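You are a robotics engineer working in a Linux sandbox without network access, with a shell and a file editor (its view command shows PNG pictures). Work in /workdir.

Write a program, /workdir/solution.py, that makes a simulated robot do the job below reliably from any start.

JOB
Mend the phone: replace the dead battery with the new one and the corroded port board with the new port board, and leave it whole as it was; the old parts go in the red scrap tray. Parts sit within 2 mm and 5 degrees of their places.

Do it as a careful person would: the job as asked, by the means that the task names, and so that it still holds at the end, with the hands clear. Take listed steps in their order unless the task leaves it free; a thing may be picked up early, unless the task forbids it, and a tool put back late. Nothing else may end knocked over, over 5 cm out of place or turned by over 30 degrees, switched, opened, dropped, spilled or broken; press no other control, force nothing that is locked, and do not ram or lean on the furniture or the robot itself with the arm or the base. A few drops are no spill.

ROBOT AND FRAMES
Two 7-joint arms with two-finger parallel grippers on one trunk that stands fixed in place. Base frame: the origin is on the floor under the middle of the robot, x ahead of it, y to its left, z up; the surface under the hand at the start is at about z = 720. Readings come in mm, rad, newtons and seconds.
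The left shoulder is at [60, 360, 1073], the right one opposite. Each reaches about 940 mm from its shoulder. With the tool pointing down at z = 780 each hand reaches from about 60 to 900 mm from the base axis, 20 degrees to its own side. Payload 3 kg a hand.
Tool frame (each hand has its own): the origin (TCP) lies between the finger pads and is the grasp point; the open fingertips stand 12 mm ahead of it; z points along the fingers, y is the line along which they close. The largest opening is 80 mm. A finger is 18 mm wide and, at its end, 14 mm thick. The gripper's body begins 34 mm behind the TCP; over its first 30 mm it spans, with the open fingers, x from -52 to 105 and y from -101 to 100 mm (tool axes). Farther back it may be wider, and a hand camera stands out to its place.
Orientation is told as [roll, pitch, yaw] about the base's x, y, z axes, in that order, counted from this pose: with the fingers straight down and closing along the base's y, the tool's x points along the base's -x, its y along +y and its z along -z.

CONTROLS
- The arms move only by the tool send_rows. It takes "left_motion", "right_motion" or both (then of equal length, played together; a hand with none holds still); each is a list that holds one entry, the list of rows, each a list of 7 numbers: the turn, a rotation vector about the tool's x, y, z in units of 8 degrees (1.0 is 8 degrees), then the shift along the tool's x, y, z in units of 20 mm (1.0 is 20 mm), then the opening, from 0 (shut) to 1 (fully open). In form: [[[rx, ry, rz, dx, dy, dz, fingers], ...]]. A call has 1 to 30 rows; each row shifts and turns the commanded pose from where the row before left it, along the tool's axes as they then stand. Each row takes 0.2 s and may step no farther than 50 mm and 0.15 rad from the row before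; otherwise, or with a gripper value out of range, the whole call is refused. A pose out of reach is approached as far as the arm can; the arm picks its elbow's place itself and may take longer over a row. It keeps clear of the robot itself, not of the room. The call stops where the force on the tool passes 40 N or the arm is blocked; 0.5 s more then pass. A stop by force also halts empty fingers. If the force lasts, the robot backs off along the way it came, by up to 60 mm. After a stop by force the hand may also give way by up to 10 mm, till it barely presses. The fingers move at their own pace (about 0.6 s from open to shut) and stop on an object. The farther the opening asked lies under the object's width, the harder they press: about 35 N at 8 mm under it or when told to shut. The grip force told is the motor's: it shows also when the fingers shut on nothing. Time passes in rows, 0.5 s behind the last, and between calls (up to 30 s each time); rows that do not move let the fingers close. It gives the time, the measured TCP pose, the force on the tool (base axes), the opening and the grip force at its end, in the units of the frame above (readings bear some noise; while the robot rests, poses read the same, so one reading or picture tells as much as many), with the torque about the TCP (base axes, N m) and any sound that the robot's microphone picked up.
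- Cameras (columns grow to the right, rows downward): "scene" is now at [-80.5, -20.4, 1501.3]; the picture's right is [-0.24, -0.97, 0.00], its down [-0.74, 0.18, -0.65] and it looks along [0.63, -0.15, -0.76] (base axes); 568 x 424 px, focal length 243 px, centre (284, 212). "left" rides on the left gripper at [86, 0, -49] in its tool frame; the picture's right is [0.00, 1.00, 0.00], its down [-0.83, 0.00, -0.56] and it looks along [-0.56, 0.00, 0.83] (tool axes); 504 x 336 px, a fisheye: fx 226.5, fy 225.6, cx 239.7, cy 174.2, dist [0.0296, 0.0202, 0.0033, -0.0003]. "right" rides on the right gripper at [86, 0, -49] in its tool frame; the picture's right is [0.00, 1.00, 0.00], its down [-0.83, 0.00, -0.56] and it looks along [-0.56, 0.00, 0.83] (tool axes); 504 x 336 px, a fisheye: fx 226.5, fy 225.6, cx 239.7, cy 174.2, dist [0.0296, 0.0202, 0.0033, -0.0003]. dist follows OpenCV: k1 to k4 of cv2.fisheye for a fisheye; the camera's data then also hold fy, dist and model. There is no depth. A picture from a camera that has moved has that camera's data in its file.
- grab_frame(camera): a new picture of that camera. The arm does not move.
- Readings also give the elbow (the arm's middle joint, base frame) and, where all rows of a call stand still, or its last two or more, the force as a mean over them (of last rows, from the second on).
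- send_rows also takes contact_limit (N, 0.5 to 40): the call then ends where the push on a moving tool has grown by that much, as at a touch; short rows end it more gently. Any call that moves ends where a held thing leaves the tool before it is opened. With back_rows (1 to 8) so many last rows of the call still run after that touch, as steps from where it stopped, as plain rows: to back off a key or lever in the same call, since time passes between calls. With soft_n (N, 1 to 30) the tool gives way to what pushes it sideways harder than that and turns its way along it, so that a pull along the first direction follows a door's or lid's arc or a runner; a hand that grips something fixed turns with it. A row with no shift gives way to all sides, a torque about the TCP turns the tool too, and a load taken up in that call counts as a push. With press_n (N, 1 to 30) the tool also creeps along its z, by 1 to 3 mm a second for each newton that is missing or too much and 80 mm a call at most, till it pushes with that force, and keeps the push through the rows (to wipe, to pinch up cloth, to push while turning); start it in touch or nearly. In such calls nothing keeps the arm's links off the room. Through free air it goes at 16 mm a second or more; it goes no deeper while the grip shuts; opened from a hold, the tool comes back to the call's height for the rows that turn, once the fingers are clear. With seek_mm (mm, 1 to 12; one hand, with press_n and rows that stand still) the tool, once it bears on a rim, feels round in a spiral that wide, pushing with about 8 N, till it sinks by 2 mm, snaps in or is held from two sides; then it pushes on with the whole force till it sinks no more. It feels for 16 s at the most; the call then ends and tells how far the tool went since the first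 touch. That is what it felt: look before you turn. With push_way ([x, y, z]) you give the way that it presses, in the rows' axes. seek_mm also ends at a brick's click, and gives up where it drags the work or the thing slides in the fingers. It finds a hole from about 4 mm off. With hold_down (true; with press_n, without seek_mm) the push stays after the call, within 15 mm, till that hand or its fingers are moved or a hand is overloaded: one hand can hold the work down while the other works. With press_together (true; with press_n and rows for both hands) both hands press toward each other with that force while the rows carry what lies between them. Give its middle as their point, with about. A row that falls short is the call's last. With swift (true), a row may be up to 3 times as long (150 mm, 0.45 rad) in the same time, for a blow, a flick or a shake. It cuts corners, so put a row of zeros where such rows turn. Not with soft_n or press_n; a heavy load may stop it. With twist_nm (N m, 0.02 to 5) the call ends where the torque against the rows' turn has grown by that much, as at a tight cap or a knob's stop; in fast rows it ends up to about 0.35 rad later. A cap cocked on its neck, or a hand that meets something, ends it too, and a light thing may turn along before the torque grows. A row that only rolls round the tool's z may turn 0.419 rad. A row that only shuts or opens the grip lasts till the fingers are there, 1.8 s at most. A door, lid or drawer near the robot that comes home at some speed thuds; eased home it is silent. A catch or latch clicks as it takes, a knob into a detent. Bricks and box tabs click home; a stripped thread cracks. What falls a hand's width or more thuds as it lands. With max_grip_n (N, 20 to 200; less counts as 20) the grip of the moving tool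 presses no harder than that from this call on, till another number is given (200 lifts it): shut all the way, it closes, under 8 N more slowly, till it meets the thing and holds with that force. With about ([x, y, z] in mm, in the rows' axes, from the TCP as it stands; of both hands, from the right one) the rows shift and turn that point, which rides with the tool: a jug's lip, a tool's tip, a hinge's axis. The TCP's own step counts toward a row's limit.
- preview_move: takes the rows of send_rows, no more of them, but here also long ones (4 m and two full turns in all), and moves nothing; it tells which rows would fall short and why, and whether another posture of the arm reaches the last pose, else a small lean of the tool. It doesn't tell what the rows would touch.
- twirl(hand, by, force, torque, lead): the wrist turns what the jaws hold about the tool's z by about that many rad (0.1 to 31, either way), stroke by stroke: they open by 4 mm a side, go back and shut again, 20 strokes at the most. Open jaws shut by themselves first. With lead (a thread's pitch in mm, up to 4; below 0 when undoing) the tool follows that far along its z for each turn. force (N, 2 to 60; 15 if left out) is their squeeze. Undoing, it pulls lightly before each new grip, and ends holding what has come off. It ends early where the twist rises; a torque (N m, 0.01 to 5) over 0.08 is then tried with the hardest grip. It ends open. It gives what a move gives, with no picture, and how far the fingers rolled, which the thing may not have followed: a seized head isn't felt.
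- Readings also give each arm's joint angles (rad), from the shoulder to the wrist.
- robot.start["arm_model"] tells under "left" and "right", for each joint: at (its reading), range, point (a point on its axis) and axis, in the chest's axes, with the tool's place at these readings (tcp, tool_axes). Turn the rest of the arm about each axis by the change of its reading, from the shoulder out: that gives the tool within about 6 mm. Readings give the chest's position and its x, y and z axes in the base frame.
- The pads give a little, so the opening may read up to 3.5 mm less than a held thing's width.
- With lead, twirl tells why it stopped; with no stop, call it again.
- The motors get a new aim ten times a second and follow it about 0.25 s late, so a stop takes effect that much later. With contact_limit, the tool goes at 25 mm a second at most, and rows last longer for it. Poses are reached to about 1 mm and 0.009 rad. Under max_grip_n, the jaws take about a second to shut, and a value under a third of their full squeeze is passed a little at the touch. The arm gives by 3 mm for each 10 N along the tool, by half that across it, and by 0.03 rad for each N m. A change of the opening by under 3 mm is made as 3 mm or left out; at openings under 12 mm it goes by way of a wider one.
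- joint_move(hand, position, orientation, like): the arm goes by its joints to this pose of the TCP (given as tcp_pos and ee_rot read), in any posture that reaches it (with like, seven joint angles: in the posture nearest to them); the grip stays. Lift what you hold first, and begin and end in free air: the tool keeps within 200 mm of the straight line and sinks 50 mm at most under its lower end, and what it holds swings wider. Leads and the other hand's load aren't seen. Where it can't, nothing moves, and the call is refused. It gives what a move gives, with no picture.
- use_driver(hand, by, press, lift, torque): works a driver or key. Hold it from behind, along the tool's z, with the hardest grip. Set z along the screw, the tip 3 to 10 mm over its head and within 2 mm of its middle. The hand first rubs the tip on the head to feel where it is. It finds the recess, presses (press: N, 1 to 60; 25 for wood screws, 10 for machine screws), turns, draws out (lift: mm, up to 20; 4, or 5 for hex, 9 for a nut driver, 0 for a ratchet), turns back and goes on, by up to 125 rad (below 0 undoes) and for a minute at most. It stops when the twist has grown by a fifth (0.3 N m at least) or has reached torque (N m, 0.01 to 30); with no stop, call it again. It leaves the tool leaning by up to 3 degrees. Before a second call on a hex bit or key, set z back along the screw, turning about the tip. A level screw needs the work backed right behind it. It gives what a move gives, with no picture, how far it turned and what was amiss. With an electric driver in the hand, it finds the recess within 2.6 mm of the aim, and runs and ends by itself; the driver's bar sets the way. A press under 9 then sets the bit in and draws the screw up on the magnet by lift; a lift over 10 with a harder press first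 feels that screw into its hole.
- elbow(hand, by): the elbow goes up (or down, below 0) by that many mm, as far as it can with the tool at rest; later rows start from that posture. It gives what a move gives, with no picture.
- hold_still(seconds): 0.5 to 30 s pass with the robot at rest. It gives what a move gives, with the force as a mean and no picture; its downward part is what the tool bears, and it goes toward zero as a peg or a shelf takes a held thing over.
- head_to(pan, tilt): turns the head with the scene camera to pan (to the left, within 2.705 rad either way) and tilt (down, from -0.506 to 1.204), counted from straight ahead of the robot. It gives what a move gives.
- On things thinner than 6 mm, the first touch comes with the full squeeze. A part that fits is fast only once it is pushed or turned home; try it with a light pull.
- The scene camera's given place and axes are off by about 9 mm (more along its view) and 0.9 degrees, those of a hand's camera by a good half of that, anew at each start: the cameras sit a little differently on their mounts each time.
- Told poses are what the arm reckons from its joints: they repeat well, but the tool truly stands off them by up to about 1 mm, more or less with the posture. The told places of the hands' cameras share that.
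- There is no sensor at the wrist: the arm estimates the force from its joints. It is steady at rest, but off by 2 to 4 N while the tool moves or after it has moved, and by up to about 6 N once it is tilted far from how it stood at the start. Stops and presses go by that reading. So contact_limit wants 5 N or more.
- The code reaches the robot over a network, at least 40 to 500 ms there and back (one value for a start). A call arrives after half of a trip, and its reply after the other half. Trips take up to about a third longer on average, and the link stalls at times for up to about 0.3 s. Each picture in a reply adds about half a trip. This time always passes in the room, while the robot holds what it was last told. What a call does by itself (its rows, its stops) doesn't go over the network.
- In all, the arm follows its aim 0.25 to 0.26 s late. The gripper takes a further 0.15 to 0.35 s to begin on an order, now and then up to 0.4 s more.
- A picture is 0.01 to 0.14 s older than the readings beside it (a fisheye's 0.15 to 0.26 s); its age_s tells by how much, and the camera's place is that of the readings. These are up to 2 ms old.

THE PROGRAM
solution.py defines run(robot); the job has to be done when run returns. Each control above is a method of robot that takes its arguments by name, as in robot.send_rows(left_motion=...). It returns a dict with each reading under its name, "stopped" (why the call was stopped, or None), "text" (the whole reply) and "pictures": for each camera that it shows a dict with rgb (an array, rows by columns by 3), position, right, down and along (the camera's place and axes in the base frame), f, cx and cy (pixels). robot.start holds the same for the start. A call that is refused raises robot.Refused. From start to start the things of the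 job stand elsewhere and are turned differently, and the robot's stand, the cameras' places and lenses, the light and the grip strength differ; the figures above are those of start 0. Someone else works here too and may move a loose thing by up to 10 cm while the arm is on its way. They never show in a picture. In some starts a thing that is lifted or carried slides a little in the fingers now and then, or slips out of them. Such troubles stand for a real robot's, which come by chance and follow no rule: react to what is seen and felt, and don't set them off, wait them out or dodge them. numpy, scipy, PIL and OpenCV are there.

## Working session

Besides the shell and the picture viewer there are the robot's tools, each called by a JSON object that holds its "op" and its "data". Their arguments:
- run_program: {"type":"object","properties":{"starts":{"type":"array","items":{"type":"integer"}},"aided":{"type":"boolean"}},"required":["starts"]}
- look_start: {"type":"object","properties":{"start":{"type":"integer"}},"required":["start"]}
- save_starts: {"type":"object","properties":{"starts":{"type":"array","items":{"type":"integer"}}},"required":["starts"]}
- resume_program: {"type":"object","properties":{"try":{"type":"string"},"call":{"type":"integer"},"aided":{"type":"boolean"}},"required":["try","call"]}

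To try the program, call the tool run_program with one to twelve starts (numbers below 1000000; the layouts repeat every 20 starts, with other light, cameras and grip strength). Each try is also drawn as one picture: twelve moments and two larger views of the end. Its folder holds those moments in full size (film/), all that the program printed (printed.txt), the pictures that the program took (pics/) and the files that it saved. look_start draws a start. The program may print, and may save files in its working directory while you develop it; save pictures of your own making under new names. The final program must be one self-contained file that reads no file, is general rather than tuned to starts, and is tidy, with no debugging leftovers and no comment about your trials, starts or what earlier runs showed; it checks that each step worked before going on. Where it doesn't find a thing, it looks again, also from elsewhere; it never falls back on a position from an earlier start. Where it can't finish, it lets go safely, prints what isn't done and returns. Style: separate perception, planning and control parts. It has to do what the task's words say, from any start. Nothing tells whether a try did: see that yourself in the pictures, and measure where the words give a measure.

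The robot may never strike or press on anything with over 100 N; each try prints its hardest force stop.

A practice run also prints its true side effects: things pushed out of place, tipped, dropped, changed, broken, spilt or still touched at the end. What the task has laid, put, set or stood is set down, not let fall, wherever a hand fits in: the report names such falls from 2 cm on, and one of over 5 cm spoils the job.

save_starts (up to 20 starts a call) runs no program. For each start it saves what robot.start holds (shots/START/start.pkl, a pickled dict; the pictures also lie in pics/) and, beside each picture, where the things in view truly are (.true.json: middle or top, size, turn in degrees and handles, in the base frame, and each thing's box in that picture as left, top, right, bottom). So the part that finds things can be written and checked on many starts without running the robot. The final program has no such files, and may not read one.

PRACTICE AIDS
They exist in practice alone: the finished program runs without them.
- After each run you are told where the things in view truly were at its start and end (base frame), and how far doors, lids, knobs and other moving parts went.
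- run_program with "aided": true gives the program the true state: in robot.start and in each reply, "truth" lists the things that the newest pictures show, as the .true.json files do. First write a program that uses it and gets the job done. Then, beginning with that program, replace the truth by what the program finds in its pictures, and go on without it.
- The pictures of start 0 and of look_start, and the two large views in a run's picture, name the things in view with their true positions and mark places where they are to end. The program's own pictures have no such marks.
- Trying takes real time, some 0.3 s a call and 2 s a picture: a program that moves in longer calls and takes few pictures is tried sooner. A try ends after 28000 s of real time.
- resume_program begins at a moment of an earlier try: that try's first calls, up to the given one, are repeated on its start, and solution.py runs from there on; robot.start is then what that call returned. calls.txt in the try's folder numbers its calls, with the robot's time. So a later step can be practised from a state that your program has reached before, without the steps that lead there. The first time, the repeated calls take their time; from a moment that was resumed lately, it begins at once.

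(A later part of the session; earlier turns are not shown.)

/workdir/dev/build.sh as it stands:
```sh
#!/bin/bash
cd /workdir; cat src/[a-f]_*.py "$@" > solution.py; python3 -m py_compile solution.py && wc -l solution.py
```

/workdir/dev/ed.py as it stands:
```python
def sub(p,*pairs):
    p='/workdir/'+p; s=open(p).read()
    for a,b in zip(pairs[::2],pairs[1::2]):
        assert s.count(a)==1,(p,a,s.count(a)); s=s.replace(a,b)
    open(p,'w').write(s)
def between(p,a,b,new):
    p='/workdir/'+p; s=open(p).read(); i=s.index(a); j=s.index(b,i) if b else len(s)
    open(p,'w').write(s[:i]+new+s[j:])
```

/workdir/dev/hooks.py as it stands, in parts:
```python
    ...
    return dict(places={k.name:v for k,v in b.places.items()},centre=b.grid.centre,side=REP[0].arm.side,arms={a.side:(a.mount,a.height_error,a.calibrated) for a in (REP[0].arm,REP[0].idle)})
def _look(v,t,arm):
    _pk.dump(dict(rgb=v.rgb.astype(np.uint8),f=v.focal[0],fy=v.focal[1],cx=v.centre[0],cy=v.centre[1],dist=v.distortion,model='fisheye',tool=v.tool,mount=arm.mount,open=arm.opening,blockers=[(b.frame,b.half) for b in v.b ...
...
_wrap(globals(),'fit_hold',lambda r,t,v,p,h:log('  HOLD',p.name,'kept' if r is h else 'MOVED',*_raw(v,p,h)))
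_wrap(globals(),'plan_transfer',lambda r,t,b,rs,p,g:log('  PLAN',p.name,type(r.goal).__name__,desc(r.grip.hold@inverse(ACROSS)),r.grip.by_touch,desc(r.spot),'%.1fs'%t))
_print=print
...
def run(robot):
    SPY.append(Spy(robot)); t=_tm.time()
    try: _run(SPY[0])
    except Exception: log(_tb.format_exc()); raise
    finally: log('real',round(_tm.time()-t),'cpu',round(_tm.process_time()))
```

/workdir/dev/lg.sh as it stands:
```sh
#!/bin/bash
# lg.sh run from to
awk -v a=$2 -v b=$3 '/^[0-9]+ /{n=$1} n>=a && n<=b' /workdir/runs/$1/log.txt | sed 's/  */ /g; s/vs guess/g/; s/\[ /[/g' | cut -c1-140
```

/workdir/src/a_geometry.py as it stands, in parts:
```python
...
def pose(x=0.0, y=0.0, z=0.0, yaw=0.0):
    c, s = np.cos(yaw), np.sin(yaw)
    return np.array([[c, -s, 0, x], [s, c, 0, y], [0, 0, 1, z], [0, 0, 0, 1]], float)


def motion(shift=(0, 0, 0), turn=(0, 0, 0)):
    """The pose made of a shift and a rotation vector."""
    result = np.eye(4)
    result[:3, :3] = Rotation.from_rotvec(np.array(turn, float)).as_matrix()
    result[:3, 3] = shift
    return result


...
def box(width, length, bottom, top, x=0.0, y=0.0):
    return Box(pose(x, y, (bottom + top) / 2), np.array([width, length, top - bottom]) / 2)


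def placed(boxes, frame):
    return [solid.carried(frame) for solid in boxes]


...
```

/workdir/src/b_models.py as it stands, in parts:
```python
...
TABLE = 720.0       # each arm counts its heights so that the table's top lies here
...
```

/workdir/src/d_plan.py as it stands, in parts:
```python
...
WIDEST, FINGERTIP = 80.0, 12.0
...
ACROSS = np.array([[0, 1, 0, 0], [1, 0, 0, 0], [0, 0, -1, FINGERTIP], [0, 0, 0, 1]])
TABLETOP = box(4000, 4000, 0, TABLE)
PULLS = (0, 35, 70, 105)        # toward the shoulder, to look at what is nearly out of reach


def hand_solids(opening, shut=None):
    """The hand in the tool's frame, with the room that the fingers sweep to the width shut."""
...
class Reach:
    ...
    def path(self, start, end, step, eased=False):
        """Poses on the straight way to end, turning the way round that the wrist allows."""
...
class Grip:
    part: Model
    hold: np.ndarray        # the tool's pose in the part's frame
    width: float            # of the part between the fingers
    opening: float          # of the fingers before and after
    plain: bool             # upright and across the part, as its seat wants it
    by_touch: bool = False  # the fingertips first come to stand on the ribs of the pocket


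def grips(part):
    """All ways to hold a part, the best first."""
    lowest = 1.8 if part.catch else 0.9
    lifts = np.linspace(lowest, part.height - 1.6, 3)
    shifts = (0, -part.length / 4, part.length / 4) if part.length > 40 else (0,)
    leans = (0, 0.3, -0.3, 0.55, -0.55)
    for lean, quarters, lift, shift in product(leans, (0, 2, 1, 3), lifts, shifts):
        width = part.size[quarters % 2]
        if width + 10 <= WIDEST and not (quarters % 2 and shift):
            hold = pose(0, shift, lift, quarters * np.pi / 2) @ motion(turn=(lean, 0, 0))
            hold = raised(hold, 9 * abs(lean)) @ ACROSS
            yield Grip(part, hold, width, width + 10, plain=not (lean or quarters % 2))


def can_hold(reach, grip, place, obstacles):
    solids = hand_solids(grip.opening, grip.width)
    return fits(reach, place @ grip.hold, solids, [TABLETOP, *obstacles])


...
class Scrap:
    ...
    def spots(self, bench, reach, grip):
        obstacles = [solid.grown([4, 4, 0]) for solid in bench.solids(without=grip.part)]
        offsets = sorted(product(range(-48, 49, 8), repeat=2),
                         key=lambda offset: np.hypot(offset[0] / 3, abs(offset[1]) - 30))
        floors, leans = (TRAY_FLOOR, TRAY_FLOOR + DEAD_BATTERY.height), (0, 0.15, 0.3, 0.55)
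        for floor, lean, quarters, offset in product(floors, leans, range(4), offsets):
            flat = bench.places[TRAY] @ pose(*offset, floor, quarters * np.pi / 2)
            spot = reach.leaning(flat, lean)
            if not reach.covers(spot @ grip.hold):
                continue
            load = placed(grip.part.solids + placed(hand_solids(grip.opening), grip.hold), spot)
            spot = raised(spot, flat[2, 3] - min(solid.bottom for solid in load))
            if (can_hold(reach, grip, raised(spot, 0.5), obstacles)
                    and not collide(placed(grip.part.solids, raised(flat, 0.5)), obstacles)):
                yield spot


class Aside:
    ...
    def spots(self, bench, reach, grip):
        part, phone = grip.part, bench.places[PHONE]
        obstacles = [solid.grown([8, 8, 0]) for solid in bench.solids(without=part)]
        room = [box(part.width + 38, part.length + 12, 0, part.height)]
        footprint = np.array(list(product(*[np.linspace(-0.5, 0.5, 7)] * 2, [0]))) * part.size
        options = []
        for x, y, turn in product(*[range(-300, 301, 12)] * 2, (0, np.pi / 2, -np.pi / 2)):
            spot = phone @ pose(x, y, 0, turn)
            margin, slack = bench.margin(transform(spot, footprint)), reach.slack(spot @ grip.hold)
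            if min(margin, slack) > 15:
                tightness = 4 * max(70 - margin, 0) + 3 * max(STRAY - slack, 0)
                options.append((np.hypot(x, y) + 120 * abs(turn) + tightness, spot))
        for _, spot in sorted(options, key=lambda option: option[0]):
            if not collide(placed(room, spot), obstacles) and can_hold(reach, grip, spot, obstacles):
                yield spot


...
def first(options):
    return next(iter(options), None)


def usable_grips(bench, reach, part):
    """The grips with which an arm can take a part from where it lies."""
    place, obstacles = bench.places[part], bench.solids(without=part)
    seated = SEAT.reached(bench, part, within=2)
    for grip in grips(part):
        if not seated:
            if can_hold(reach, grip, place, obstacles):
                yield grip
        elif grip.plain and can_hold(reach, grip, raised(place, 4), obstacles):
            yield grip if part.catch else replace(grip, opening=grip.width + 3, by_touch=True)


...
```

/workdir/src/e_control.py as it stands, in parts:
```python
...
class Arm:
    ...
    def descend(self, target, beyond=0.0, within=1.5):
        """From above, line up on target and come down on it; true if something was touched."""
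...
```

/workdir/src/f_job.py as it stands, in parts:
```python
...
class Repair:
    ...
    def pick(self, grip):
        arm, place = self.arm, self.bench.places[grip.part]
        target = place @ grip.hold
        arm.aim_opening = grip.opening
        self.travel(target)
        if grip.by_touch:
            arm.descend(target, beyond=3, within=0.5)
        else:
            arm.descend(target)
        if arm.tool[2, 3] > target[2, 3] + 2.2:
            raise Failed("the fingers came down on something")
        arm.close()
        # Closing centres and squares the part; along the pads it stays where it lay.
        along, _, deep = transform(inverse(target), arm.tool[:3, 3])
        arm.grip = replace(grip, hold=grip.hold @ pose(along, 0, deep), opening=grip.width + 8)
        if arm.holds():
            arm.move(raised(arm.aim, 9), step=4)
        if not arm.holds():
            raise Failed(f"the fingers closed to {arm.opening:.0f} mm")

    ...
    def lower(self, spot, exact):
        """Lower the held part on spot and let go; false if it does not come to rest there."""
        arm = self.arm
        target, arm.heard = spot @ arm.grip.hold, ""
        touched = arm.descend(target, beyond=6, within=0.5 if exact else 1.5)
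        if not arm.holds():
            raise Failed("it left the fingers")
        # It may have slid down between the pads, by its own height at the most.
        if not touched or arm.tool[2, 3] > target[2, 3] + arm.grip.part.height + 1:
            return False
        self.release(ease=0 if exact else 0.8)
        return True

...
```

```bash
cd /workdir && sed -i 's/^def _look(v,t,arm):/def _look(v,t,arm,**k):/; s/except Exception: log(_tb.format_exc()); raise/except Exception as e: log(_tb.format_exc()); print("CRASH",repr(e))/' dev/hooks.py && dev/build.sh dev/hooks.py; dev/lg.sh 014_start3 39 80 | grep -v " pic "| cut -c1-125
```

```text
1422 solution.py
39 t109 r n4 [559.8 -18.8 778. ] [0. 0.2 89.8] o59.5 g18 F[0.3 -0.2 -1.6] pop 
 truth back cover [560. -18. 768. -180. 0.]
40 t112 r n11 [452.4 45.3 780. ] [0.2 0.2 89.7] o47.7 g0 F[2.3 -0.5 0.1] STOP stopped in row 9 (right hand): the held thing l
 truth back cover [473. 31. 733. 178. 16.]
## Trying again with the back cover: the right hand was stopped in row 9 (right hand): the held thing left the tool; the comm
41 t113 r n3 [452.4 45.3 780.1] [0.1 0.2 89.7] o67.6 g0 F[2.4 -0.7 0.1] 
42 t115 r n6 [480.7 62.5 792.6] [0.1 0.2 89.8] o67.6 g0 F[-0.8 -2. -0.1] 
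44 t118 r n7 [424.4 62.6 792.9] [0.1 0.2 89.7] o67.6 g0 F[1.6 0.1 -0.1] 
 SPOT 45 back cover 0.97 [474.2 30.2 728.8 0.1 16. 178.3] g [-21.9 15.2 8.8 -1.4] 1.3s
46 t122 r n8 [502.6 45.9 800.9] [0.1 0.2 88.4] o67.6 g0 F[-1.1 -0.9 0.8] 
48 t125 r n7 [447.3 48.2 801.3] [0.1 0.2 88.4] o67.6 g0 F[1.4 0.6 -0.7] 
 NOTE phone [-0.5 0.3 -0.9]
 SPOT 49 back cover 0.96 [474.1 30.1 729. 0.4 16.2 178.4] g [0. 0.1 0.2 0.1] 0.2s
 PLAN back cover Aside [0. 0. 7.2 0. 0. 0. ] False [440.9 55.2 720. 0. 0. 179. ] 0.5s
50 t128 r n6 [469.2 31. 801.7] [-16.1 0.6 88.2] o70.6 g0 F[-1.5 0.6 -0.7] 
51 t132 r n16 [469. 30.4 755. ] [-16.1 0.6 88.2] o70.6 g0 F[0.3 -0.6 2.1] CL 
52 t133 r n1 [469. 30.3 755.1] [-16.1 0.6 88.2] o70.6 g0 F[0.4 -0.6 2. ] 
53 t136 r n12 [469.2 30.7 748.6] [-16.1 0.6 88.2] o70.6 g0 F[0.3 -1. 1.2] CL 
54 t138 r n4 [468.9 30.8 748.6] [-16.1 0.6 88.2] o49.0 g0 F[-0.1 -1.4 0.3] STOP stopped in row 3 (right hand): the held thing
## Trying again with the back cover: the fingers closed to 49 mm.
55 t140 r n3 [469. 30.7 748.7] [-16.1 0.6 88.2] o68.2 g0 F[0. -1.2 0.4] 
56 t142 r n9 [502.4 46.5 792.2] [-0.1 0. 88.3] o68.2 g0 F[-0.5 -1.2 1. ] 
58 t145 r n7 [446.6 48.2 792.1] [-0.2 0. 88.2] o68.2 g0 F[1.9 -0.1 1.1] 
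 SPOT 59 back cover 0.99 [474.9 30.6 729. 0.3 16.2 178. ] g [-0.5 -0.6 9. -0.4] 0.2s
 PLAN back cover Aside [0. 0. 7.2 0. 0. 0. ] False [440.9 55.2 720. 0. 0. 179. ] 0.5s
60 t148 r n6 [469.6 30.8 792.3] [-16.3 0.1 88. ] o68.2 g0 F[-0.1 -0.7 0.2] 
61 t152 r n13 [470.1 30.6 754.7] [-16.3 0.1 88. ] o68.2 g0 F[0.2 0. 0.9] CL 
62 t153 r n1 [470.1 30.5 754.9] [-16.3 0.1 88. ] o68.2 g0 F[0.2 -0.2 0.8] 
63 t156 r n12 [469.8 31.3 748. ] [-16.3 0.1 88. ] o68.2 g0 F[0. 0.4 0.9] CL 
64 t158 r n4 [469.8 31.3 748.1] [-16.3 0.1 88. ] o48.1 g0 F[-0.1 0.2 1. ] STOP stopped in row 3 (right hand): the held thing 
 truth back cover [479. 32. 733. 177. 16.]
## Trying again with the back cover: the fingers closed to 48 mm.
65 t160 r n3 [469.8 31.3 748.1] [-16.3 0.1 88. ] o68.1 g0 F[0. 0.2 1. ] 
66 t162 r n9 [503.6 46.8 792.5] [-0.3 0.2 88. ] o68.1 g0 F[-0.4 -0.3 -0.1] 
68 t165 r n7 [448.3 49.2 793. ] [0.1 0.1 87.9] o68.1 g0 F[2.2 -0.3 -0.8] 
 SPOT 69 back cover 0.98 [479.5 31.1 729.3 0.9 15.7 176.5] g [-4.3 -0.6 9.3 -1.6] 0.2s
 PLAN back cover Aside [0. 0. 4.5 0. 0. 0. ] False [440.9 55.2 720. 0. 0. 179. ] 0.4s
70 t168 r n6 [475. 31.5 793.3] [-15.3 0.7 86.4] o71.1 g0 F[-1.5 1.7 -0.1] 
71 t172 r n14 [475.5 31.5 751.9] [-15.8 0.7 86.4] o71.1 g0 F[0.2 0.6 1.7] CL 
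72 t173 r n1 [475.5 31.5 752. ] [-15.8 0.7 86.4] o71.1 g0 F[0.2 0.5 1.7] 
73 t176 r n12 [475.5 31.5 746. ] [-15.8 0.7 86.4] o71.1 g0 F[0. 0.5 2.6] CL 
74 t178 r n4 [475.6 31.5 746.1] [-15.8 0.7 86.4] o59.4 g17 F[0. 0.4 2.8] 
75 t180 r n4 [475. 31.1 754.5] [-15.8 0.7 86.4] o59.4 g17 F[0.1 0.9 -1.3] 
 truth back cover [479. 31. 742. 176. 16.]
76 t182 r n6 [440.9 54.8 770.8] [0.2 -0.1 89.1] o59.4 g17 F[2. -1. 0.2] 
 truth back cover [441. 55. 758. 179. 0.]
77 t184 r n9 [440.9 55.4 743.7] [0.2 -0.1 89.1] o59.4 g17 F[-0.5 -0.9 1.8] CL 
 truth back cover [441. 56. 731. 179. 0.]
78 t185 r n1 [440.8 55.3 745. ] [0.2 -0.1 89.1] o59.4 g17 F[-0.8 -0.7 1. ] 
79 t189 r n23 [441. 55.2 737.5] [0.4 0.1 89.1] o59.4 g17 F[-0.5 -0.1 2.5] CL touch
 truth back cover [441. 56. 725. 179. 0.]
80 t191 r n3 [440.8 55.3 738.5] [-0.2 0.1 89.1] o68.4 g0 F[-0.2 -0.7 1.9] 
```

```bash
cd /workdir && cat > /tmp/e.py <<'E'
import sys; sys.path.insert(0,'/workdir/dev')
from ed import *
sub('src/d_plan.py','    by_touch: bool = False  # the fingertips first come to stand on the ribs of the pocket','    deeper: float           # how much farther down the fingertips feel for what is under them',
'plain=not (lean or quarters % 2))','not (lean or quarters % 2), lift - lowest)',
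'''            yield grip if part.catch else replace(grip, opening=grip.width + 3, by_touch=True)''',
'''            # Round a part without a catch, the fingertips stand on the ribs of its pocket.
            yield grip if part.catch else replace(grip, opening=grip.width + 3, deeper=3)''')
sub('src/f_job.py','''        if grip.by_touch:
            arm.descend(target, beyond=3, within=0.5)
        else:
            arm.descend(target)
''','''        arm.descend(target, beyond=grip.deeper, within=(grip.opening - grip.width) / 6)
''')
sub('dev/hooks.py','r.grip.by_touch','round(r.grip.deeper,1)')
E
python3 /tmp/e.py && dev/build.sh dev/hooks.py; rm -rf runs/014_start{2,5,10,12,13,14,17,19,27}
```

```text
1420 solution.py
```

{"op": "run_program", "data": {"starts": [2,3,5,10,14,12,13,15,16,17,19,27], "aided": true}}

```text
start 2: the program ran to its end; ended at 524 s after 275 calls; force stops 0; side effects: none; picture: runs/015_start2/film.png
truly, at the start (base frame, mm): new port board middle [379.0, -7.0, 732.0], turned 168.0 degrees; new battery middle [374.0, -92.0, 732.0], turned -177.0 degrees; back cover middle [560.0, -18.0, 759.0], turned -180.0 degrees; red scrap tray top [755.0, -143.0, 724.0], turned -180.0 degrees; leaflet middle [534.0, -376.0, 853.0], turned -168.0 degrees; clamped phone middle [560.0, -27.0, 740.0], turned -180.0 degrees; red scrap tray middle [755.0, -143.0, 734.0], turned -180.0 degrees; new parts mat middle [376.0, -57.0, 725.0], turned 177.0 degrees
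truly, at the end (base frame, mm): new port board middle [560.0, 31.0, 757.0], turned 180.0 degrees; new battery middle [560.0, -12.0, 758.0], turned -180.0 degrees; back cover middle [560.0, -18.0, 759.0], turned -180.0 degrees; dead battery middle [754.0, -127.0, 726.0], turned 90.0 degrees; corroded port board middle [754.0, -127.0, 730.0], turned 90.0 degrees; red scrap tray top [755.0, -143.0, 724.0], turned -180.0 degrees; leaflet middle [534.0, -376.0, 853.0], turned -168.0 degrees
Done: take off the back cover.
Done: take out the coil plate.
Done: take out the loudspeaker.
Done: put the dead battery in the scrap tray.
Done: put the corroded port board in the scrap tray.
Done: fit the new port board.
Done: fit the new battery.
Done: refit the loudspeaker.
Done: refit the coil plate.
Done: refit the back cover.

start 3: the program ran to its end; ended at 577 s after 272 calls; force stops 0; side effects: none; picture: runs/015_start3/film.png
truly, at the start (base frame, mm): new port board middle [391.0, -73.0, 732.0], turned 180.0 degrees; new battery middle [405.0, -157.0, 732.0], turned -165.0 degrees; back cover middle [560.0, -18.0, 759.0], turned -180.0 degrees; red scrap tray top [755.0, -143.0, 724.0], turned -180.0 degrees; leaflet middle [619.0, -359.0, 853.0], turned 177.0 degrees; new parts mat middle [399.0, -123.0, 725.0], turned -171.0 degrees; clamped phone middle [560.0, -27.0, 740.0], turned -180.0 degrees; camera bezel middle [960.0, 68.0, 731.0], turned -168.0 degrees
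truly, at the end (base frame, mm): new port board middle [560.0, 31.0, 757.0], turned 180.0 degrees; new battery middle [560.0, -12.0, 758.0], turned -180.0 degrees; back cover middle [560.0, -18.0, 759.0], turned -180.0 degrees; dead battery middle [754.0, -158.0, 726.0], turned 90.0 degrees; corroded port board middle [755.0, -111.0, 726.0], turned 180.0 degrees; red scrap tray top [755.0, -143.0, 724.0], turned -180.0 degrees; leaflet middle [619.0, -359.0, 853.0], turned 177.0 degrees
Done: take off the back cover.
Trying again with the coil plate: it left the fingers.
Done: take out the coil plate.
Done: take out the loudspeaker.
Done: put the dead battery in the scrap tray.
Done: put the corroded port board in the scrap tray.
Done: fit the new port board.
Done: fit the new battery.
Done: refit the loudspeaker.
Done: refit the coil plate.
Done: refit the back cover.

start 5: the program ran to its end; ended at 558 s after 290 calls; force stops 0; side effects: none; picture: runs/015_start5/film.png
truly, at the start (base frame, mm): new port board middle [507.0, -133.0, 732.0], turned 142.0 degrees; new battery middle [465.0, -207.0, 732.0], turned 157.0 degrees; back cover middle [660.0, -18.0, 759.0], turned -180.0 degrees; red scrap tray top [855.0, -143.0, 724.0], turned -180.0 degrees; new parts mat middle [482.0, -177.0, 725.0], turned 151.0 degrees; leaflet middle [764.0, -398.0, 853.0], turned 180.0 degrees; clamped phone middle [660.0, -27.0, 740.0], turned -180.0 degrees; red scrap tray middle [855.0, -143.0, 734.0], turned -180.0 degrees
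truly, at the end (base frame, mm): new port board middle [660.0, 31.0, 757.0], turned 179.0 degrees; new battery middle [660.0, -11.0, 758.0], turned 180.0 degrees; back cover middle [660.0, -18.0, 759.0], turned -180.0 degrees; dead battery middle [826.0, -126.0, 726.0], turned 90.0 degrees; corroded port board middle [853.0, -175.0, 726.0], turned 180.0 degrees; red scrap tray top [848.0, -142.0, 724.0], turned -180.0 degrees; new parts mat middle [482.0, -177.0, 725.0], turned 151.0 degrees
Done: take off the back cover.
Done: take out the coil plate.
Done: take out the loudspeaker.
Done: put the dead battery in the scrap tray.
Done: put the corroded port board in the scrap tray.
Done: fit the new port board.
Done: fit the new battery.
Done: refit the loudspeaker.
Done: refit the coil plate.
Done: refit the back cover.

start 10: the program ran to its end; ended at 563 s after 286 calls; force stops 0; side effects: none; picture: runs/015_start10/film.png
truly, at the start (base frame, mm): new port board middle [459.0, -149.0, 732.0], turned -175.0 degrees; new battery middle [479.0, -232.0, 732.0], turned -160.0 degrees; back cover middle [660.0, -118.0, 759.0], turned -180.0 degrees; red scrap tray top [855.0, -243.0, 724.0], turned -180.0 degrees; new parts mat middle [471.0, -198.0, 725.0], turned -166.0 degrees; clamped phone middle [660.0, -127.0, 740.0], turned -180.0 degrees; leaflet middle [723.0, -439.0, 853.0], turned 180.0 degrees
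truly, at the end (base frame, mm): new port board middle [659.0, -69.0, 757.0], turned -180.0 degrees; new battery middle [659.0, -112.0, 758.0], turned -180.0 degrees; back cover middle [659.0, -118.0, 759.0], turned -180.0 degrees; dead battery middle [828.0, -242.0, 726.0], turned 89.0 degrees; corroded port board middle [850.0, -284.0, 726.0], turned 0.0 degrees; red scrap tray top [850.0, -243.0, 724.0], turned -180.0 degrees; new parts mat middle [471.0, -198.0, 725.0], turned -166.0 degrees
Done: take off the back cover.
Done: take out the coil plate.
Done: take out the loudspeaker.
Done: put the dead battery in the scrap tray.
Done: put the corroded port board in the scrap tray.
Done: fit the new port board.
Done: fit the new battery.
Done: refit the loudspeaker.
Done: refit the coil plate.
Done: refit the back cover.

start 14: the program ran to its end; ended at 606 s after 286 calls; force stops 0; side effects: none; picture: runs/015_start14/film.png
truly, at the start (base frame, mm): new port board middle [431.0, 24.0, 732.0], turned 175.0 degrees; new battery middle [436.0, -61.0, 732.0], turned -170.0 degrees; back cover middle [610.0, -18.0, 759.0], turned -180.0 degrees; red scrap tray top [805.0, -143.0, 724.0], turned -180.0 degrees; leaflet middle [572.0, -348.0, 853.0], turned 175.0 degrees; clamped phone middle [610.0, -27.0, 740.0], turned -180.0 degrees; new parts mat middle [434.0, -26.0, 725.0], turned -176.0 degrees; red scrap tray middle [805.0, -143.0, 734.0], turned -180.0 degrees
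truly, at the end (base frame, mm): new port board middle [610.0, 32.0, 757.0], turned -180.0 degrees; new battery middle [609.0, -11.0, 758.0], turned 180.0 degrees; back cover middle [610.0, -18.0, 759.0], turned -180.0 degrees; dead battery middle [802.0, -158.0, 726.0], turned 90.0 degrees; corroded port board middle [802.0, -111.0, 726.0], turned 179.0 degrees; red scrap tray top [801.0, -143.0, 724.0], turned 180.0 degrees; leaflet middle [572.0, -348.0, 853.0], turned 175.0 degrees
Done: take off the back cover.
Done: take out the coil plate.
Done: take out the loudspeaker.
Done: put the dead battery in the scrap tray.
Done: put the corroded port board in the scrap tray.
Done: fit the new port board.
Done: fit the new battery.
Done: refit the loudspeaker.
Done: refit the coil plate.
Done: refit the back cover.

start 12: the program ran to its end; ended at 699 s after 340 calls; force stops 0; side effects: none; picture: runs/015_start12/film.png
truly, at the start (base frame, mm): new port board middle [398.0, -71.0, 732.0], turned 168.0 degrees; new battery middle [394.0, -156.0, 732.0], turned -177.0 degrees; back cover middle [560.0, -18.0, 759.0], turned -180.0 degrees; red scrap tray top [755.0, -143.0, 724.0], turned -180.0 degrees; leaflet middle [491.0, -389.0, 853.0], turned -180.0 degrees; clamped phone middle [560.0, -27.0, 740.0], turned -180.0 degrees; red scrap tray middle [755.0, -143.0, 734.0], turned -180.0 degrees; new parts mat middle [396.0, -121.0, 725.0], turned 177.0 degrees
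truly, at the end (base frame, mm): back cover middle [559.0, -18.0, 759.0], turned -180.0 degrees; dead battery middle [754.0, -158.0, 726.0], turned 90.0 degrees; corroded port board middle [754.0, -110.0, 726.0], turned -180.0 degrees; red scrap tray top [755.0, -143.0, 724.0], turned -180.0 degrees; leaflet middle [491.0, -389.0, 853.0], turned -180.0 degrees
Trying again with the back cover: the right hand was stopped in row 8 (right hand): the held thing left the tool; the commanded pose is now the measured one.
Done: take off the back cover.
Done: take out the coil plate.
Done: take out the loudspeaker.
Done: put the dead battery in the scrap tray.
Done: put the corroded port board in the scrap tray.
Done: fit the new port board.
Done: fit the new battery.
Done: refit the loudspeaker.
Searching for the coil plate.
Done: refit the coil plate.
Done: refit the back cover.

start 13: the program ran to its end; ended at 596 s after 272 calls; force stops 0; side effects: none; picture: runs/015_start13/film.png
truly, at the start (base frame, mm): new port board middle [362.0, -43.0, 732.0], turned 170.0 degrees; new battery middle [361.0, -128.0, 732.0], turned -175.0 degrees; back cover middle [560.0, -18.0, 759.0], turned -180.0 degrees; red scrap tray top [755.0, -143.0, 724.0], turned -180.0 degrees; leaflet middle [578.0, -410.0, 853.0], turned 176.0 degrees; clamped phone middle [560.0, -27.0, 740.0], turned -180.0 degrees; red scrap tray middle [755.0, -143.0, 734.0], turned -180.0 degrees; new parts mat middle [361.0, -93.0, 725.0], turned 179.0 degrees
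truly, at the end (base frame, mm): new port board middle [560.0, 31.0, 757.0], turned -180.0 degrees; new battery middle [560.0, -12.0, 758.0], turned -180.0 degrees; back cover middle [560.0, -18.0, 759.0], turned 180.0 degrees; dead battery middle [755.0, -159.0, 726.0], turned 90.0 degrees; corroded port board middle [754.0, -112.0, 726.0], turned 180.0 degrees; red scrap tray top [755.0, -143.0, 724.0], turned -180.0 degrees; leaflet middle [578.0, -410.0, 853.0], turned 176.0 degrees
Done: take off the back cover.
Done: take out the coil plate.
Done: take out the loudspeaker.
Done: put the dead battery in the scrap tray.
Done: put the corroded port board in the scrap tray.
Done: fit the new port board.
Done: fit the new battery.
Done: refit the loudspeaker.
Done: refit the coil plate.
Done: refit the back cover.

start 15: the program ran to its end; ended at 540 s after 285 calls; force stops 0; side effects: none; picture: runs/015_start15/film.png
truly, at the start (base frame, mm): new port board middle [388.0, -52.0, 732.0], turned 163.0 degrees; new battery middle [375.0, -136.0, 732.0], turned 178.0 degrees; back cover middle [560.0, -18.0, 759.0], turned -180.0 degrees; red scrap tray top [755.0, -143.0, 724.0], turned -180.0 degrees; leaflet middle [580.0, -379.0, 853.0], turned -179.0 degrees; new parts mat middle [380.0, -101.0, 725.0], turned 172.0 degrees; clamped phone middle [560.0, -27.0, 740.0], turned -180.0 degrees; red scrap tray middle [755.0, -143.0, 734.0], turned -180.0 degrees; camera bezel middle [960.0, 67.0, 731.0], turned -168.0 degrees; camera module middle [959.0, 2.0, 734.0], turned 15.0 degrees
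truly, at the end (base frame, mm): new port board middle [561.0, 31.0, 757.0], turned 180.0 degrees; new battery middle [560.0, -12.0, 758.0], turned -180.0 degrees; back cover middle [560.0, -18.0, 759.0], turned 180.0 degrees; dead battery middle [754.0, -159.0, 726.0], turned 90.0 degrees; corroded port board middle [755.0, -111.0, 726.0], turned 180.0 degrees; red scrap tray top [755.0, -143.0, 724.0], turned 180.0 degrees; leaflet middle [580.0, -379.0, 853.0], turned -179.0 degrees
Done: take off the back cover.
Done: take out the coil plate.
Done: take out the loudspeaker.
Done: put the dead battery in the scrap tray.
Done: put the corroded port board in the scrap tray.
Done: fit the new port board.
Done: fit the new battery.
Done: refit the loudspeaker.
Done: refit the coil plate.
Done: refit the back cover.

start 16: the program ran to its end; ended at 536 s after 274 calls; force stops 0; side effects: none; picture: runs/015_start16/film.png
truly, at the start (base frame, mm): new port board middle [403.0, -205.0, 732.0], turned 161.0 degrees; new battery middle [388.0, -289.0, 732.0], turned 176.0 degrees; back cover middle [560.0, -118.0, 759.0], turned -180.0 degrees; red scrap tray top [755.0, -243.0, 724.0], turned -180.0 degrees; leaflet middle [658.0, -503.0, 853.0], turned 177.0 degrees; new parts mat middle [394.0, -254.0, 725.0], turned 170.0 degrees; clamped phone middle [560.0, -127.0, 740.0], turned -180.0 degrees; red scrap tray middle [755.0, -243.0, 734.0], turned -180.0 degrees
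truly, at the end (base frame, mm): new port board middle [559.0, -69.0, 757.0], turned -180.0 degrees; new battery middle [559.0, -112.0, 758.0], turned -180.0 degrees; back cover middle [560.0, -118.0, 759.0], turned -179.0 degrees; dead battery middle [755.0, -259.0, 726.0], turned 90.0 degrees; corroded port board middle [754.0, -212.0, 726.0], turned 180.0 degrees; red scrap tray top [755.0, -243.0, 724.0], turned -180.0 degrees; new parts mat middle [394.0, -254.0, 725.0], turned 170.0 degrees; leaflet middle [658.0, -503.0, 853.0], turned 177.0 degrees
Done: take off the back cover.
Done: take out the coil plate.
Done: take out the loudspeaker.
Done: put the dead battery in the scrap tray.
Done: put the corroded port board in the scrap tray.
Done: fit the new port board.
Done: fit the new battery.
Done: refit the loudspeaker.
Done: refit the coil plate.
Done: refit the back cover.

start 17: the program ran to its end; ended at 629 s after 295 calls; force stops 0; side effects: none; picture: runs/015_start17/film.png
truly, at the start (base frame, mm): new port board middle [355.0, -55.0, 732.0], turned -175.0 degrees; new battery middle [377.0, -138.0, 732.0], turned -160.0 degrees; back cover middle [560.0, -68.0, 759.0], turned -180.0 degrees; red scrap tray top [755.0, -193.0, 724.0], turned -180.0 degrees; leaflet middle [508.0, -437.0, 853.0], turned 176.0 degrees; clamped phone middle [560.0, -77.0, 740.0], turned -180.0 degrees; new parts mat middle [368.0, -104.0, 725.0], turned -166.0 degrees; red scrap tray middle [755.0, -193.0, 734.0], turned -180.0 degrees
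truly, at the end (base frame, mm): new port board middle [560.0, -19.0, 757.0], turned -180.0 degrees; new battery middle [560.0, -61.0, 758.0], turned -180.0 degrees; back cover middle [560.0, -68.0, 759.0], turned 180.0 degrees; dead battery middle [754.0, -209.0, 726.0], turned 90.0 degrees; corroded port board middle [754.0, -161.0, 726.0], turned -180.0 degrees; red scrap tray top [755.0, -193.0, 724.0], turned -180.0 degrees; leaflet middle [508.0, -437.0, 853.0], turned 176.0 degrees
Done: take off the back cover.
Done: take out the coil plate.
Done: take out the loudspeaker.
Done: put the dead battery in the scrap tray.
Done: put the corroded port board in the scrap tray.
Done: fit the new port board.
Done: fit the new battery.
Done: refit the loudspeaker.
Done: refit the coil plate.
Done: refit the back cover.

start 19: the program ran to its end; ended at 540 s after 279 calls; force stops 0; side effects: none; picture: runs/015_start19/film.png
truly, at the start (base frame, mm): new port board middle [399.0, -47.0, 732.0], turned 147.0 degrees; new battery middle [364.0, -125.0, 732.0], turned 162.0 degrees; back cover middle [560.0, -68.0, 759.0], turned -180.0 degrees; red scrap tray top [755.0, -193.0, 724.0], turned -180.0 degrees; leaflet middle [543.0, -420.0, 853.0], turned -180.0 degrees; clamped phone middle [560.0, -77.0, 740.0], turned -180.0 degrees; new parts mat middle [379.0, -93.0, 725.0], turned 156.0 degrees; red scrap tray middle [755.0, -193.0, 734.0], turned -180.0 degrees
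truly, at the end (base frame, mm): new port board middle [559.0, -19.0, 757.0], turned -180.0 degrees; new battery middle [559.0, -62.0, 758.0], turned -180.0 degrees; back cover middle [559.0, -68.0, 759.0], turned -180.0 degrees; dead battery middle [754.0, -209.0, 726.0], turned 90.0 degrees; corroded port board middle [755.0, -161.0, 726.0], turned 180.0 degrees; red scrap tray top [755.0, -193.0, 724.0], turned -180.0 degrees; leaflet middle [543.0, -420.0, 853.0], turned -180.0 degrees
Done: take off the back cover.
Done: take out the coil plate.
Done: take out the loudspeaker.
Done: put the dead battery in the scrap tray.
Done: put the corroded port board in the scrap tray.
Done: fit the new port board.
Done: fit the new battery.
Done: refit the loudspeaker.
Done: refit the coil plate.
Done: refit the back cover.

start 27: the program ran to its end; ended at 686 s after 327 calls; force stops 0; side effects: none; picture: runs/015_start27/film.png
truly, at the start (base frame, mm): new port board middle [698.0, -151.0, 732.0], turned -85.0 degrees; new battery middle [780.0, -130.0, 732.0], turned -70.0 degrees; back cover middle [718.0, 60.0, 759.0], turned -90.0 degrees; red scrap tray top [843.0, 255.0, 724.0], turned -90.0 degrees; new parts mat middle [746.0, -138.0, 725.0], turned -76.0 degrees; camera bezel middle [633.0, 460.0, 731.0], turned -78.0 degrees; camera module middle [698.0, 459.0, 734.0], turned 105.0 degrees; clamped phone middle [727.0, 60.0, 740.0], turned -90.0 degrees; dual sim holder middle [757.0, 458.0, 731.0], turned 87.0 degrees; red scrap tray middle [843.0, 255.0, 734.0], turned -90.0 degrees; camera bezel middle [638.0, 552.0, 731.0], turned -108.0 degrees; charge port board middle [818.0, 459.0, 732.0], turned 78.0 degrees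; ribbed drying mat middle [758.0, 505.0, 725.0], turned -90.0 degrees; camera bezel middle [695.0, 551.0, 731.0], turned 77.0 degrees; dual sim holder middle [756.0, 552.0, 731.0], turned -92.0 degrees; charge port board middle [883.0, 458.0, 732.0], turned -107.0 degrees
truly, at the end (base frame, mm): back cover middle [718.0, 60.0, 759.0], turned -90.0 degrees; dead battery middle [810.0, 255.0, 726.0], turned 90.0 degrees; corroded port board middle [826.0, 294.0, 726.0], turned -180.0 degrees; red scrap tray top [843.0, 255.0, 724.0], turned -90.0 degrees
Done: take off the back cover.
Done: take out the coil plate.
Done: take out the loudspeaker.
Done: put the dead battery in the scrap tray.
Done: put the corroded port board in the scrap tray.
Done: fit the new port board.
Done: fit the new battery.
Trying again with the loudspeaker: the fingers closed to 0 mm.
Done: refit the loudspeaker.
Done: refit the coil plate.
Done: refit the back cover.
```

```bash
cd /workdir; n=$(grep -n "Done: refit the loudspeaker" runs/015_start12/log.txt | cut -d: -f1); tail -n +$n runs/015_start12/log.txt | grep "SPOT\|truth\|##\|PLAN\|NOTE\|snap\|HOLD" | sed 's/  */ /g; s/\[ /[/g' | cut -c1-150 | head -50; echo; grep -B8 -A12 "closed to 0" runs/015_start27/log.txt | grep "SPOT\|truth\|##\|PLAN" | sed 's/  */ /g; s/\[ /[/g' | cut -c1-150
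```

```text
## Done: refit the loudspeaker.
 truth coil plate [607. -223. 723. 164. 0.]
 SPOT 228 coil plate 0.27 [679.1 -113.9 757.7 4.5 -4.6 -105.8] vs guess [-119.8 -35. 37.7 73.9] 2.6s
## Searching for the coil plate.
 SPOT 230 coil plate 1.00 [607.1 -222.2 720. 0. 0. 163.8] vs guess [-47.3 73.1 0. -16.4] 0.7s
 SPOT 234 coil plate 1.00 [606.5 -222.6 720. 0. 0. 163.8] vs guess [0.4 0.5 0. -0. ] 0.2s
 PLAN coil plate Aside [0. -11. 4.5 17.2 0. 0. ] 0.0 [560.6 -209.5 720. 0. 0. -179.5] 0.6s
 truth coil plate [606. -223. 731. 164. 0.]
 truth coil plate [560. -210. 756. -180. 0.]
 truth coil plate [560. -210. 731. -180. 0.]
 truth coil plate [560. -210. 723. -180. 0.]
 SPOT 249 coil plate 1.00 [559.6 -210.2 720. 0. 0. -179.5] vs guess [0.1 1.1 0. 0.2] 0.2s
 PLAN coil plate Seat [0. 0. 1.8 0. 0. 180. ] 0.0 [559. -11.5 755.5 0. 0. -179.5] 0.1s
 SPOT 270 coil plate 1.00 [559.6 -210.2 720. 0. 0. -179.8] vs guess [-0. 0. 0. -0.3] 0.2s
 PLAN coil plate Seat [0. 0. 1.8 0. 0. 180. ] 0.0 [559.4 -11.3 755.5 0. 0. -179.8] 0.0s
 truth coil plate [560. -211. 733. -180. 0.]
 truth coil plate [560. -12. 764. -180. 0.]
 HOLD coil plate kept [-0.1 -0.4 -3.3 0.3 0.1 -0. ] 0.93
 truth coil plate [560. -12. 762. -180. 1.]
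 truth coil plate [560. -12. 760. -180. 0.]
 SPOT 288 coil plate 0.89 [559.5 -11.3 757.1 -0.2 0. -179.3] vs guess [0.3 -0. 1.6 0.2] seat [-0.3 0.3 1.6 -0.2 0. 0.6] 0.2s
296 t622 l n1 [559.8 -11.3 773.8] [0. 0.2 90.1] o20.0 g0 F[-2.2 1.9 13.3] snap 
 SPOT 301 coil plate 0.94 [559.1 -11.4 755.5 0. 0. 179.7] vs guess [0.5 0.1 -1.6 -1.1] seat [-0. 0.2 0. 0. 0. -0.5] 0.2s
## Done: refit the coil plate.
 SPOT 305 back cover 1.00 [439.2 42.4 720. 0. 0. 179.7] vs guess [-0.1 0.2 0. -0.2] 0.1s
 PLAN back cover Seat [0. 0. 1.8 0. 0. 0. ] 0.0 [559.3 -17.6 755. 0. 0. -179.9] 0.0s
 truth back cover [440. 42. 733. 180. 0.]
 truth back cover [560. -19. 770. 180. 0.]
 HOLD back cover kept [-0. 0.4 1.1 0.1 0.5 0. ] 0.82
 truth back cover [560. -18. 767. -180. 0.]
 truth back cover [559. -18. 760. -180. 0.]
 SPOT 324 back cover 1.00 [559.6 -17.6 756.6 -0. -0.1 -179.7] vs guess [0. 0.1 1.6 -0.1] seat [-0.4 0.2 1.6 -0. -0.1 0.1] 0.2s
333 t684 l n1 [559.9 -17.4 775.6] [-0.1 0.1 90.4] o20.5 g0 F[-2.3 1. 16.2] snap 
 SPOT 338 back cover 1.00 [559.4 -17.2 755. 0. 0. -179.7] vs guess [0.3 -0.5 -1.6 0.1] seat [-0.1 -0.1 0. 0. 0. 0.2] 0.2s
## Done: refit the back cover.

 SPOT 203 loudspeaker 1.00 [598.6 58.6 720. 0. 0. -89.5] vs guess [0.1 0.9 0. 0.2] 0.1s
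 PLAN loudspeaker Seat [0. 0. 1.8 0. 0. 0. ] 0.0 [669.1 59.2 755.5 0. 0. -90. ] 0.0s
 truth loudspeaker [577. 137. 723. -90. 0.]
## Trying again with the loudspeaker: the fingers closed to 0 mm.
 SPOT 213 loudspeaker 1.00 [577.2 136.1 720. 0. 0. -89.7] vs guess [-78.8 -20.6 0. -0.3] 1.1s
 SPOT 217 loudspeaker 1.00 [577.3 136.2 720. 0. 0. -89.6] vs guess [-0.1 0.1 0. 0.1] 0.1s
 PLAN loudspeaker Seat [0. 0. 1.8 0. 0. 0. ] 0.0 [669.1 59.2 755.5 0. 0. -90. ] 0.0s
```

View /workdir/runs/015_start12/film.png

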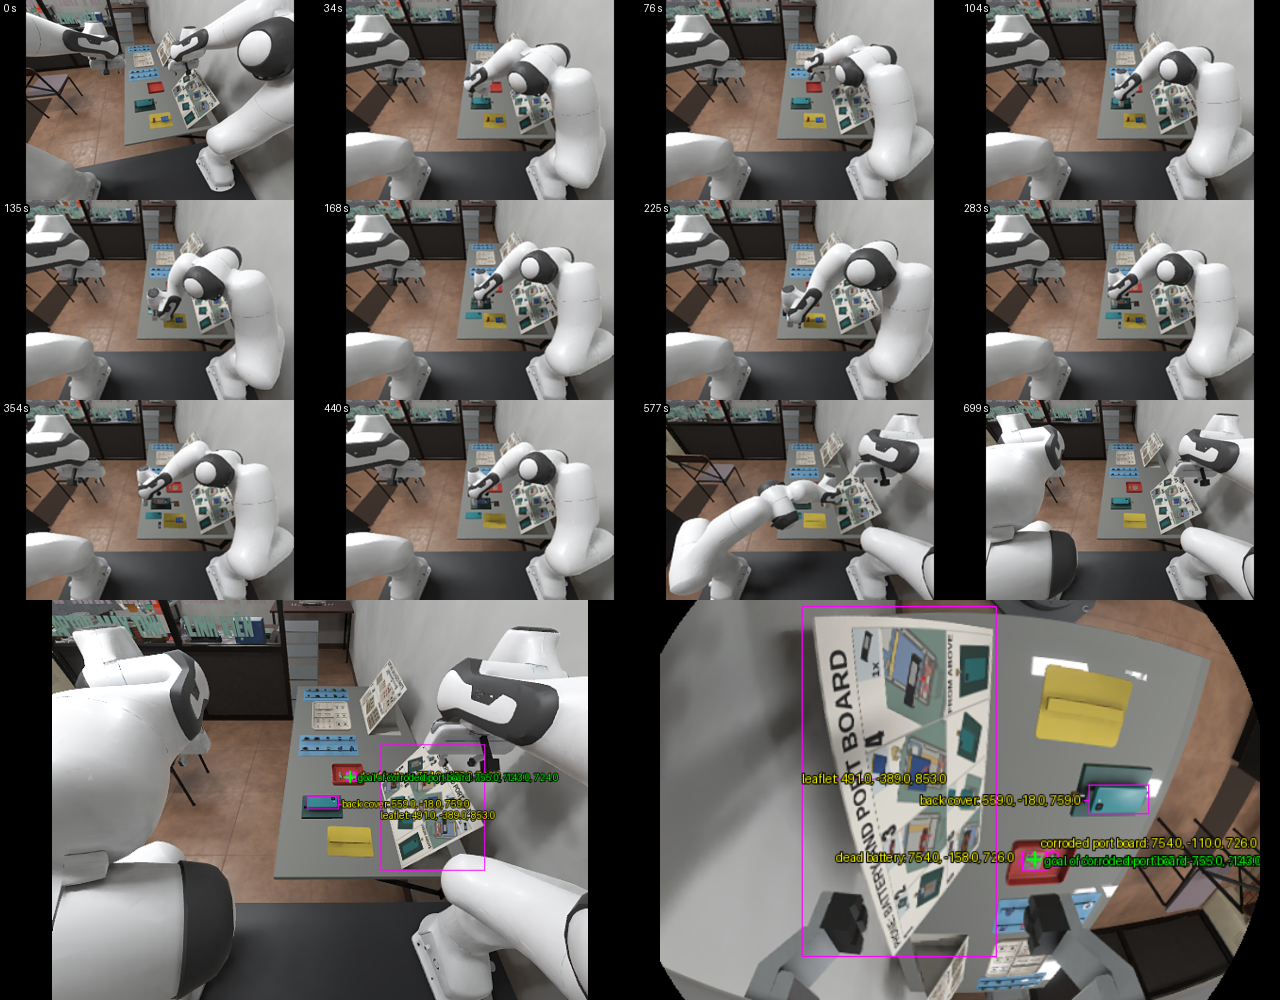

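```bash
cd /workdir && cat > /tmp/e.py <<'E'
import sys; sys.path.insert(0,'/workdir/dev')
from ed import *
P='src/d_plan.py'
between(P,'def grips(part)','def can_hold','''def grips(part):
    """All ways to hold a part, the best first."""
    lowest = 1.8 if part.catch else 0.9
    lifts = np.linspace(lowest, part.height - 1.6, 3)
    leans, shifts = (0, 0.3, -0.3, 0.55, -0.55), (0, -0.22, 0.22, -0.44, 0.44)
    for lean, quarters, lift, shift in product(leans, QUARTERS, lifts, shifts):
        width, length = np.roll(part.size[:2], quarters)
        if width + 10 <= WIDEST:
            hold = (pose(yaw=quarters * np.pi / 2)
                    @ motion((0, shift * length, lift + 9 * abs(lean)), (lean, 0, 0)) @ ACROSS)
            plain = not (lean or quarters % 2) and abs(shift) < 0.3
            yield Grip(part, hold, width, width + 10, plain, lift - lowest)


''')
sub(P,'for floor, lean, quarters, offset in product(floors, leans, range(4), offsets):','for floor, lean, quarters, offset in product(floors, leans, QUARTERS, offsets):',
'TABLETOP = box(4000, 4000, 0, TABLE)\n','TABLETOP = box(4000, 4000, 0, TABLE)\nQUARTERS = (0, 2, 1, 3)         # quarter turns, the lengthwise ones first\n',
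'''        room = [box(part.width + 38, part.length + 12, 0, part.height)]
''','''        room = [box(part.width + 38, part.length + 12, 0, part.height),
                *placed(hand_solids(part.width + 10), ACROSS)]
''')
sub('src/f_job.py','0 if exact else 0.8','0 if exact else 1.5')
E
python3 /tmp/e.py && dev/build.sh dev/hooks.py; cd dev;  python3 h2.py | sed 's/  */ /g; s/\[ /[/g; s/leaf [^|]*//; s/ 0 0\]/]/g' | cut -c1-130
```

```text
1422 solution.py
0 6s |R [0 168] |R [132 -24] |R [132 -72] |R [-195 157] |R [-195 109] |R |R |R |R |R 1s
1 4s |R [132 -60] |R [0 132] |R [-132 24] |R [-195 93] |R [-195 157] |R |R |R |R |R 1s
2 4s |R [36 156 0 90] |R [132 -84] |R [156 156] |R [-195 93] |R [-235 109 0 90] |R |R |R |R |R 1s
3 7s |R [132 -72] |R [0 132] |R [216 -12] |R [-195 93] |R [-195 149] |R |R [-13 1] |R |R |R 2s
4 5s |R [132 0] |R [0 132] |R [132 -96] |R [-195 93] |R [-195 157] |R |R [-13 1] |R |R |R 1s
5 4s |R [132 -24] |R [0 132] |R [0 180] |R [-171 109 2 90] |R [-195 157 17 -1] |R |R |R |R |R 1s
6 7s |R [24 168] |R [-60 132] |R [108 120] |R [-195 93] |R [-195 157] |R |R |R |R |R 1s
7 7s |L [-132 -36] |L [-216 -24] |L [0 -120] |L [-195 93] |L [-235 109 0 90] |R |R |R |L |L 2s
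8 7s |R [132 -60] |R [0 132] |R [216 0] |R [-195 157] |R [-195 109] |R |R |R |R |R 2s
9 7s |R [72 168] |R [-12 132] |R [132 -24] |R [-195 93] |R [-235 109 0 90] |R |R |R |R |R 2s
10 7s |R [144 -84 0 90] |R [264 -36] |R [0 120] |R [-171 141 0 90] |R [-195 93 8 0] |R |R |R |R |R 3s
11 7s |R [-132 -36] |R [132 -84] |R [0 120] |R [-195 93] |R [-195 157 0 180] |R |R |R |R |R 2s
12 6s |R [-36 168] |R [132 -24] |R [132 -72] |R [-195 93] |R [-195 157] |R |R |R |R |R 2s
13 7s |R [0 168] |R [132 -48] |R [132 -96] |R [-195 93] |R [-195 157] |R |R |R |R |R 1s
14 7s |R [-28 2] [-144 -24 0 90] |R [0 132] |R [84 120] |R [-195 149] |R [-155 109 0 90] |R |R |R |R |R [-28 2] 3s
15 5s |R [-36 156 0 90] |R [132 -48] |R [132 -96] |R [-195 93] |R [-195 149] |R |R |R |R |R 2s
16 7s |R [132 -36] |R [0 132] |R [-36 180] |R [-195 93] |R [-195 157] |R |R |R |R |R 1s
17 7s |R [-48 168] |R [36 132] |R [132 -96] |R [-195 93] |R [-195 157] |R |R |R |R |R 2s
18 6s |R [132 -36] |R [0 132] |R [84 120] |R [-195 93] |R [-195 149] |R |R |R |R |R 1s
19 7s |R [-132 -36] |R [0 132] |R [84 120] |R [-195 93] |R [-195 149] |R |R |R |R |R 2s
```

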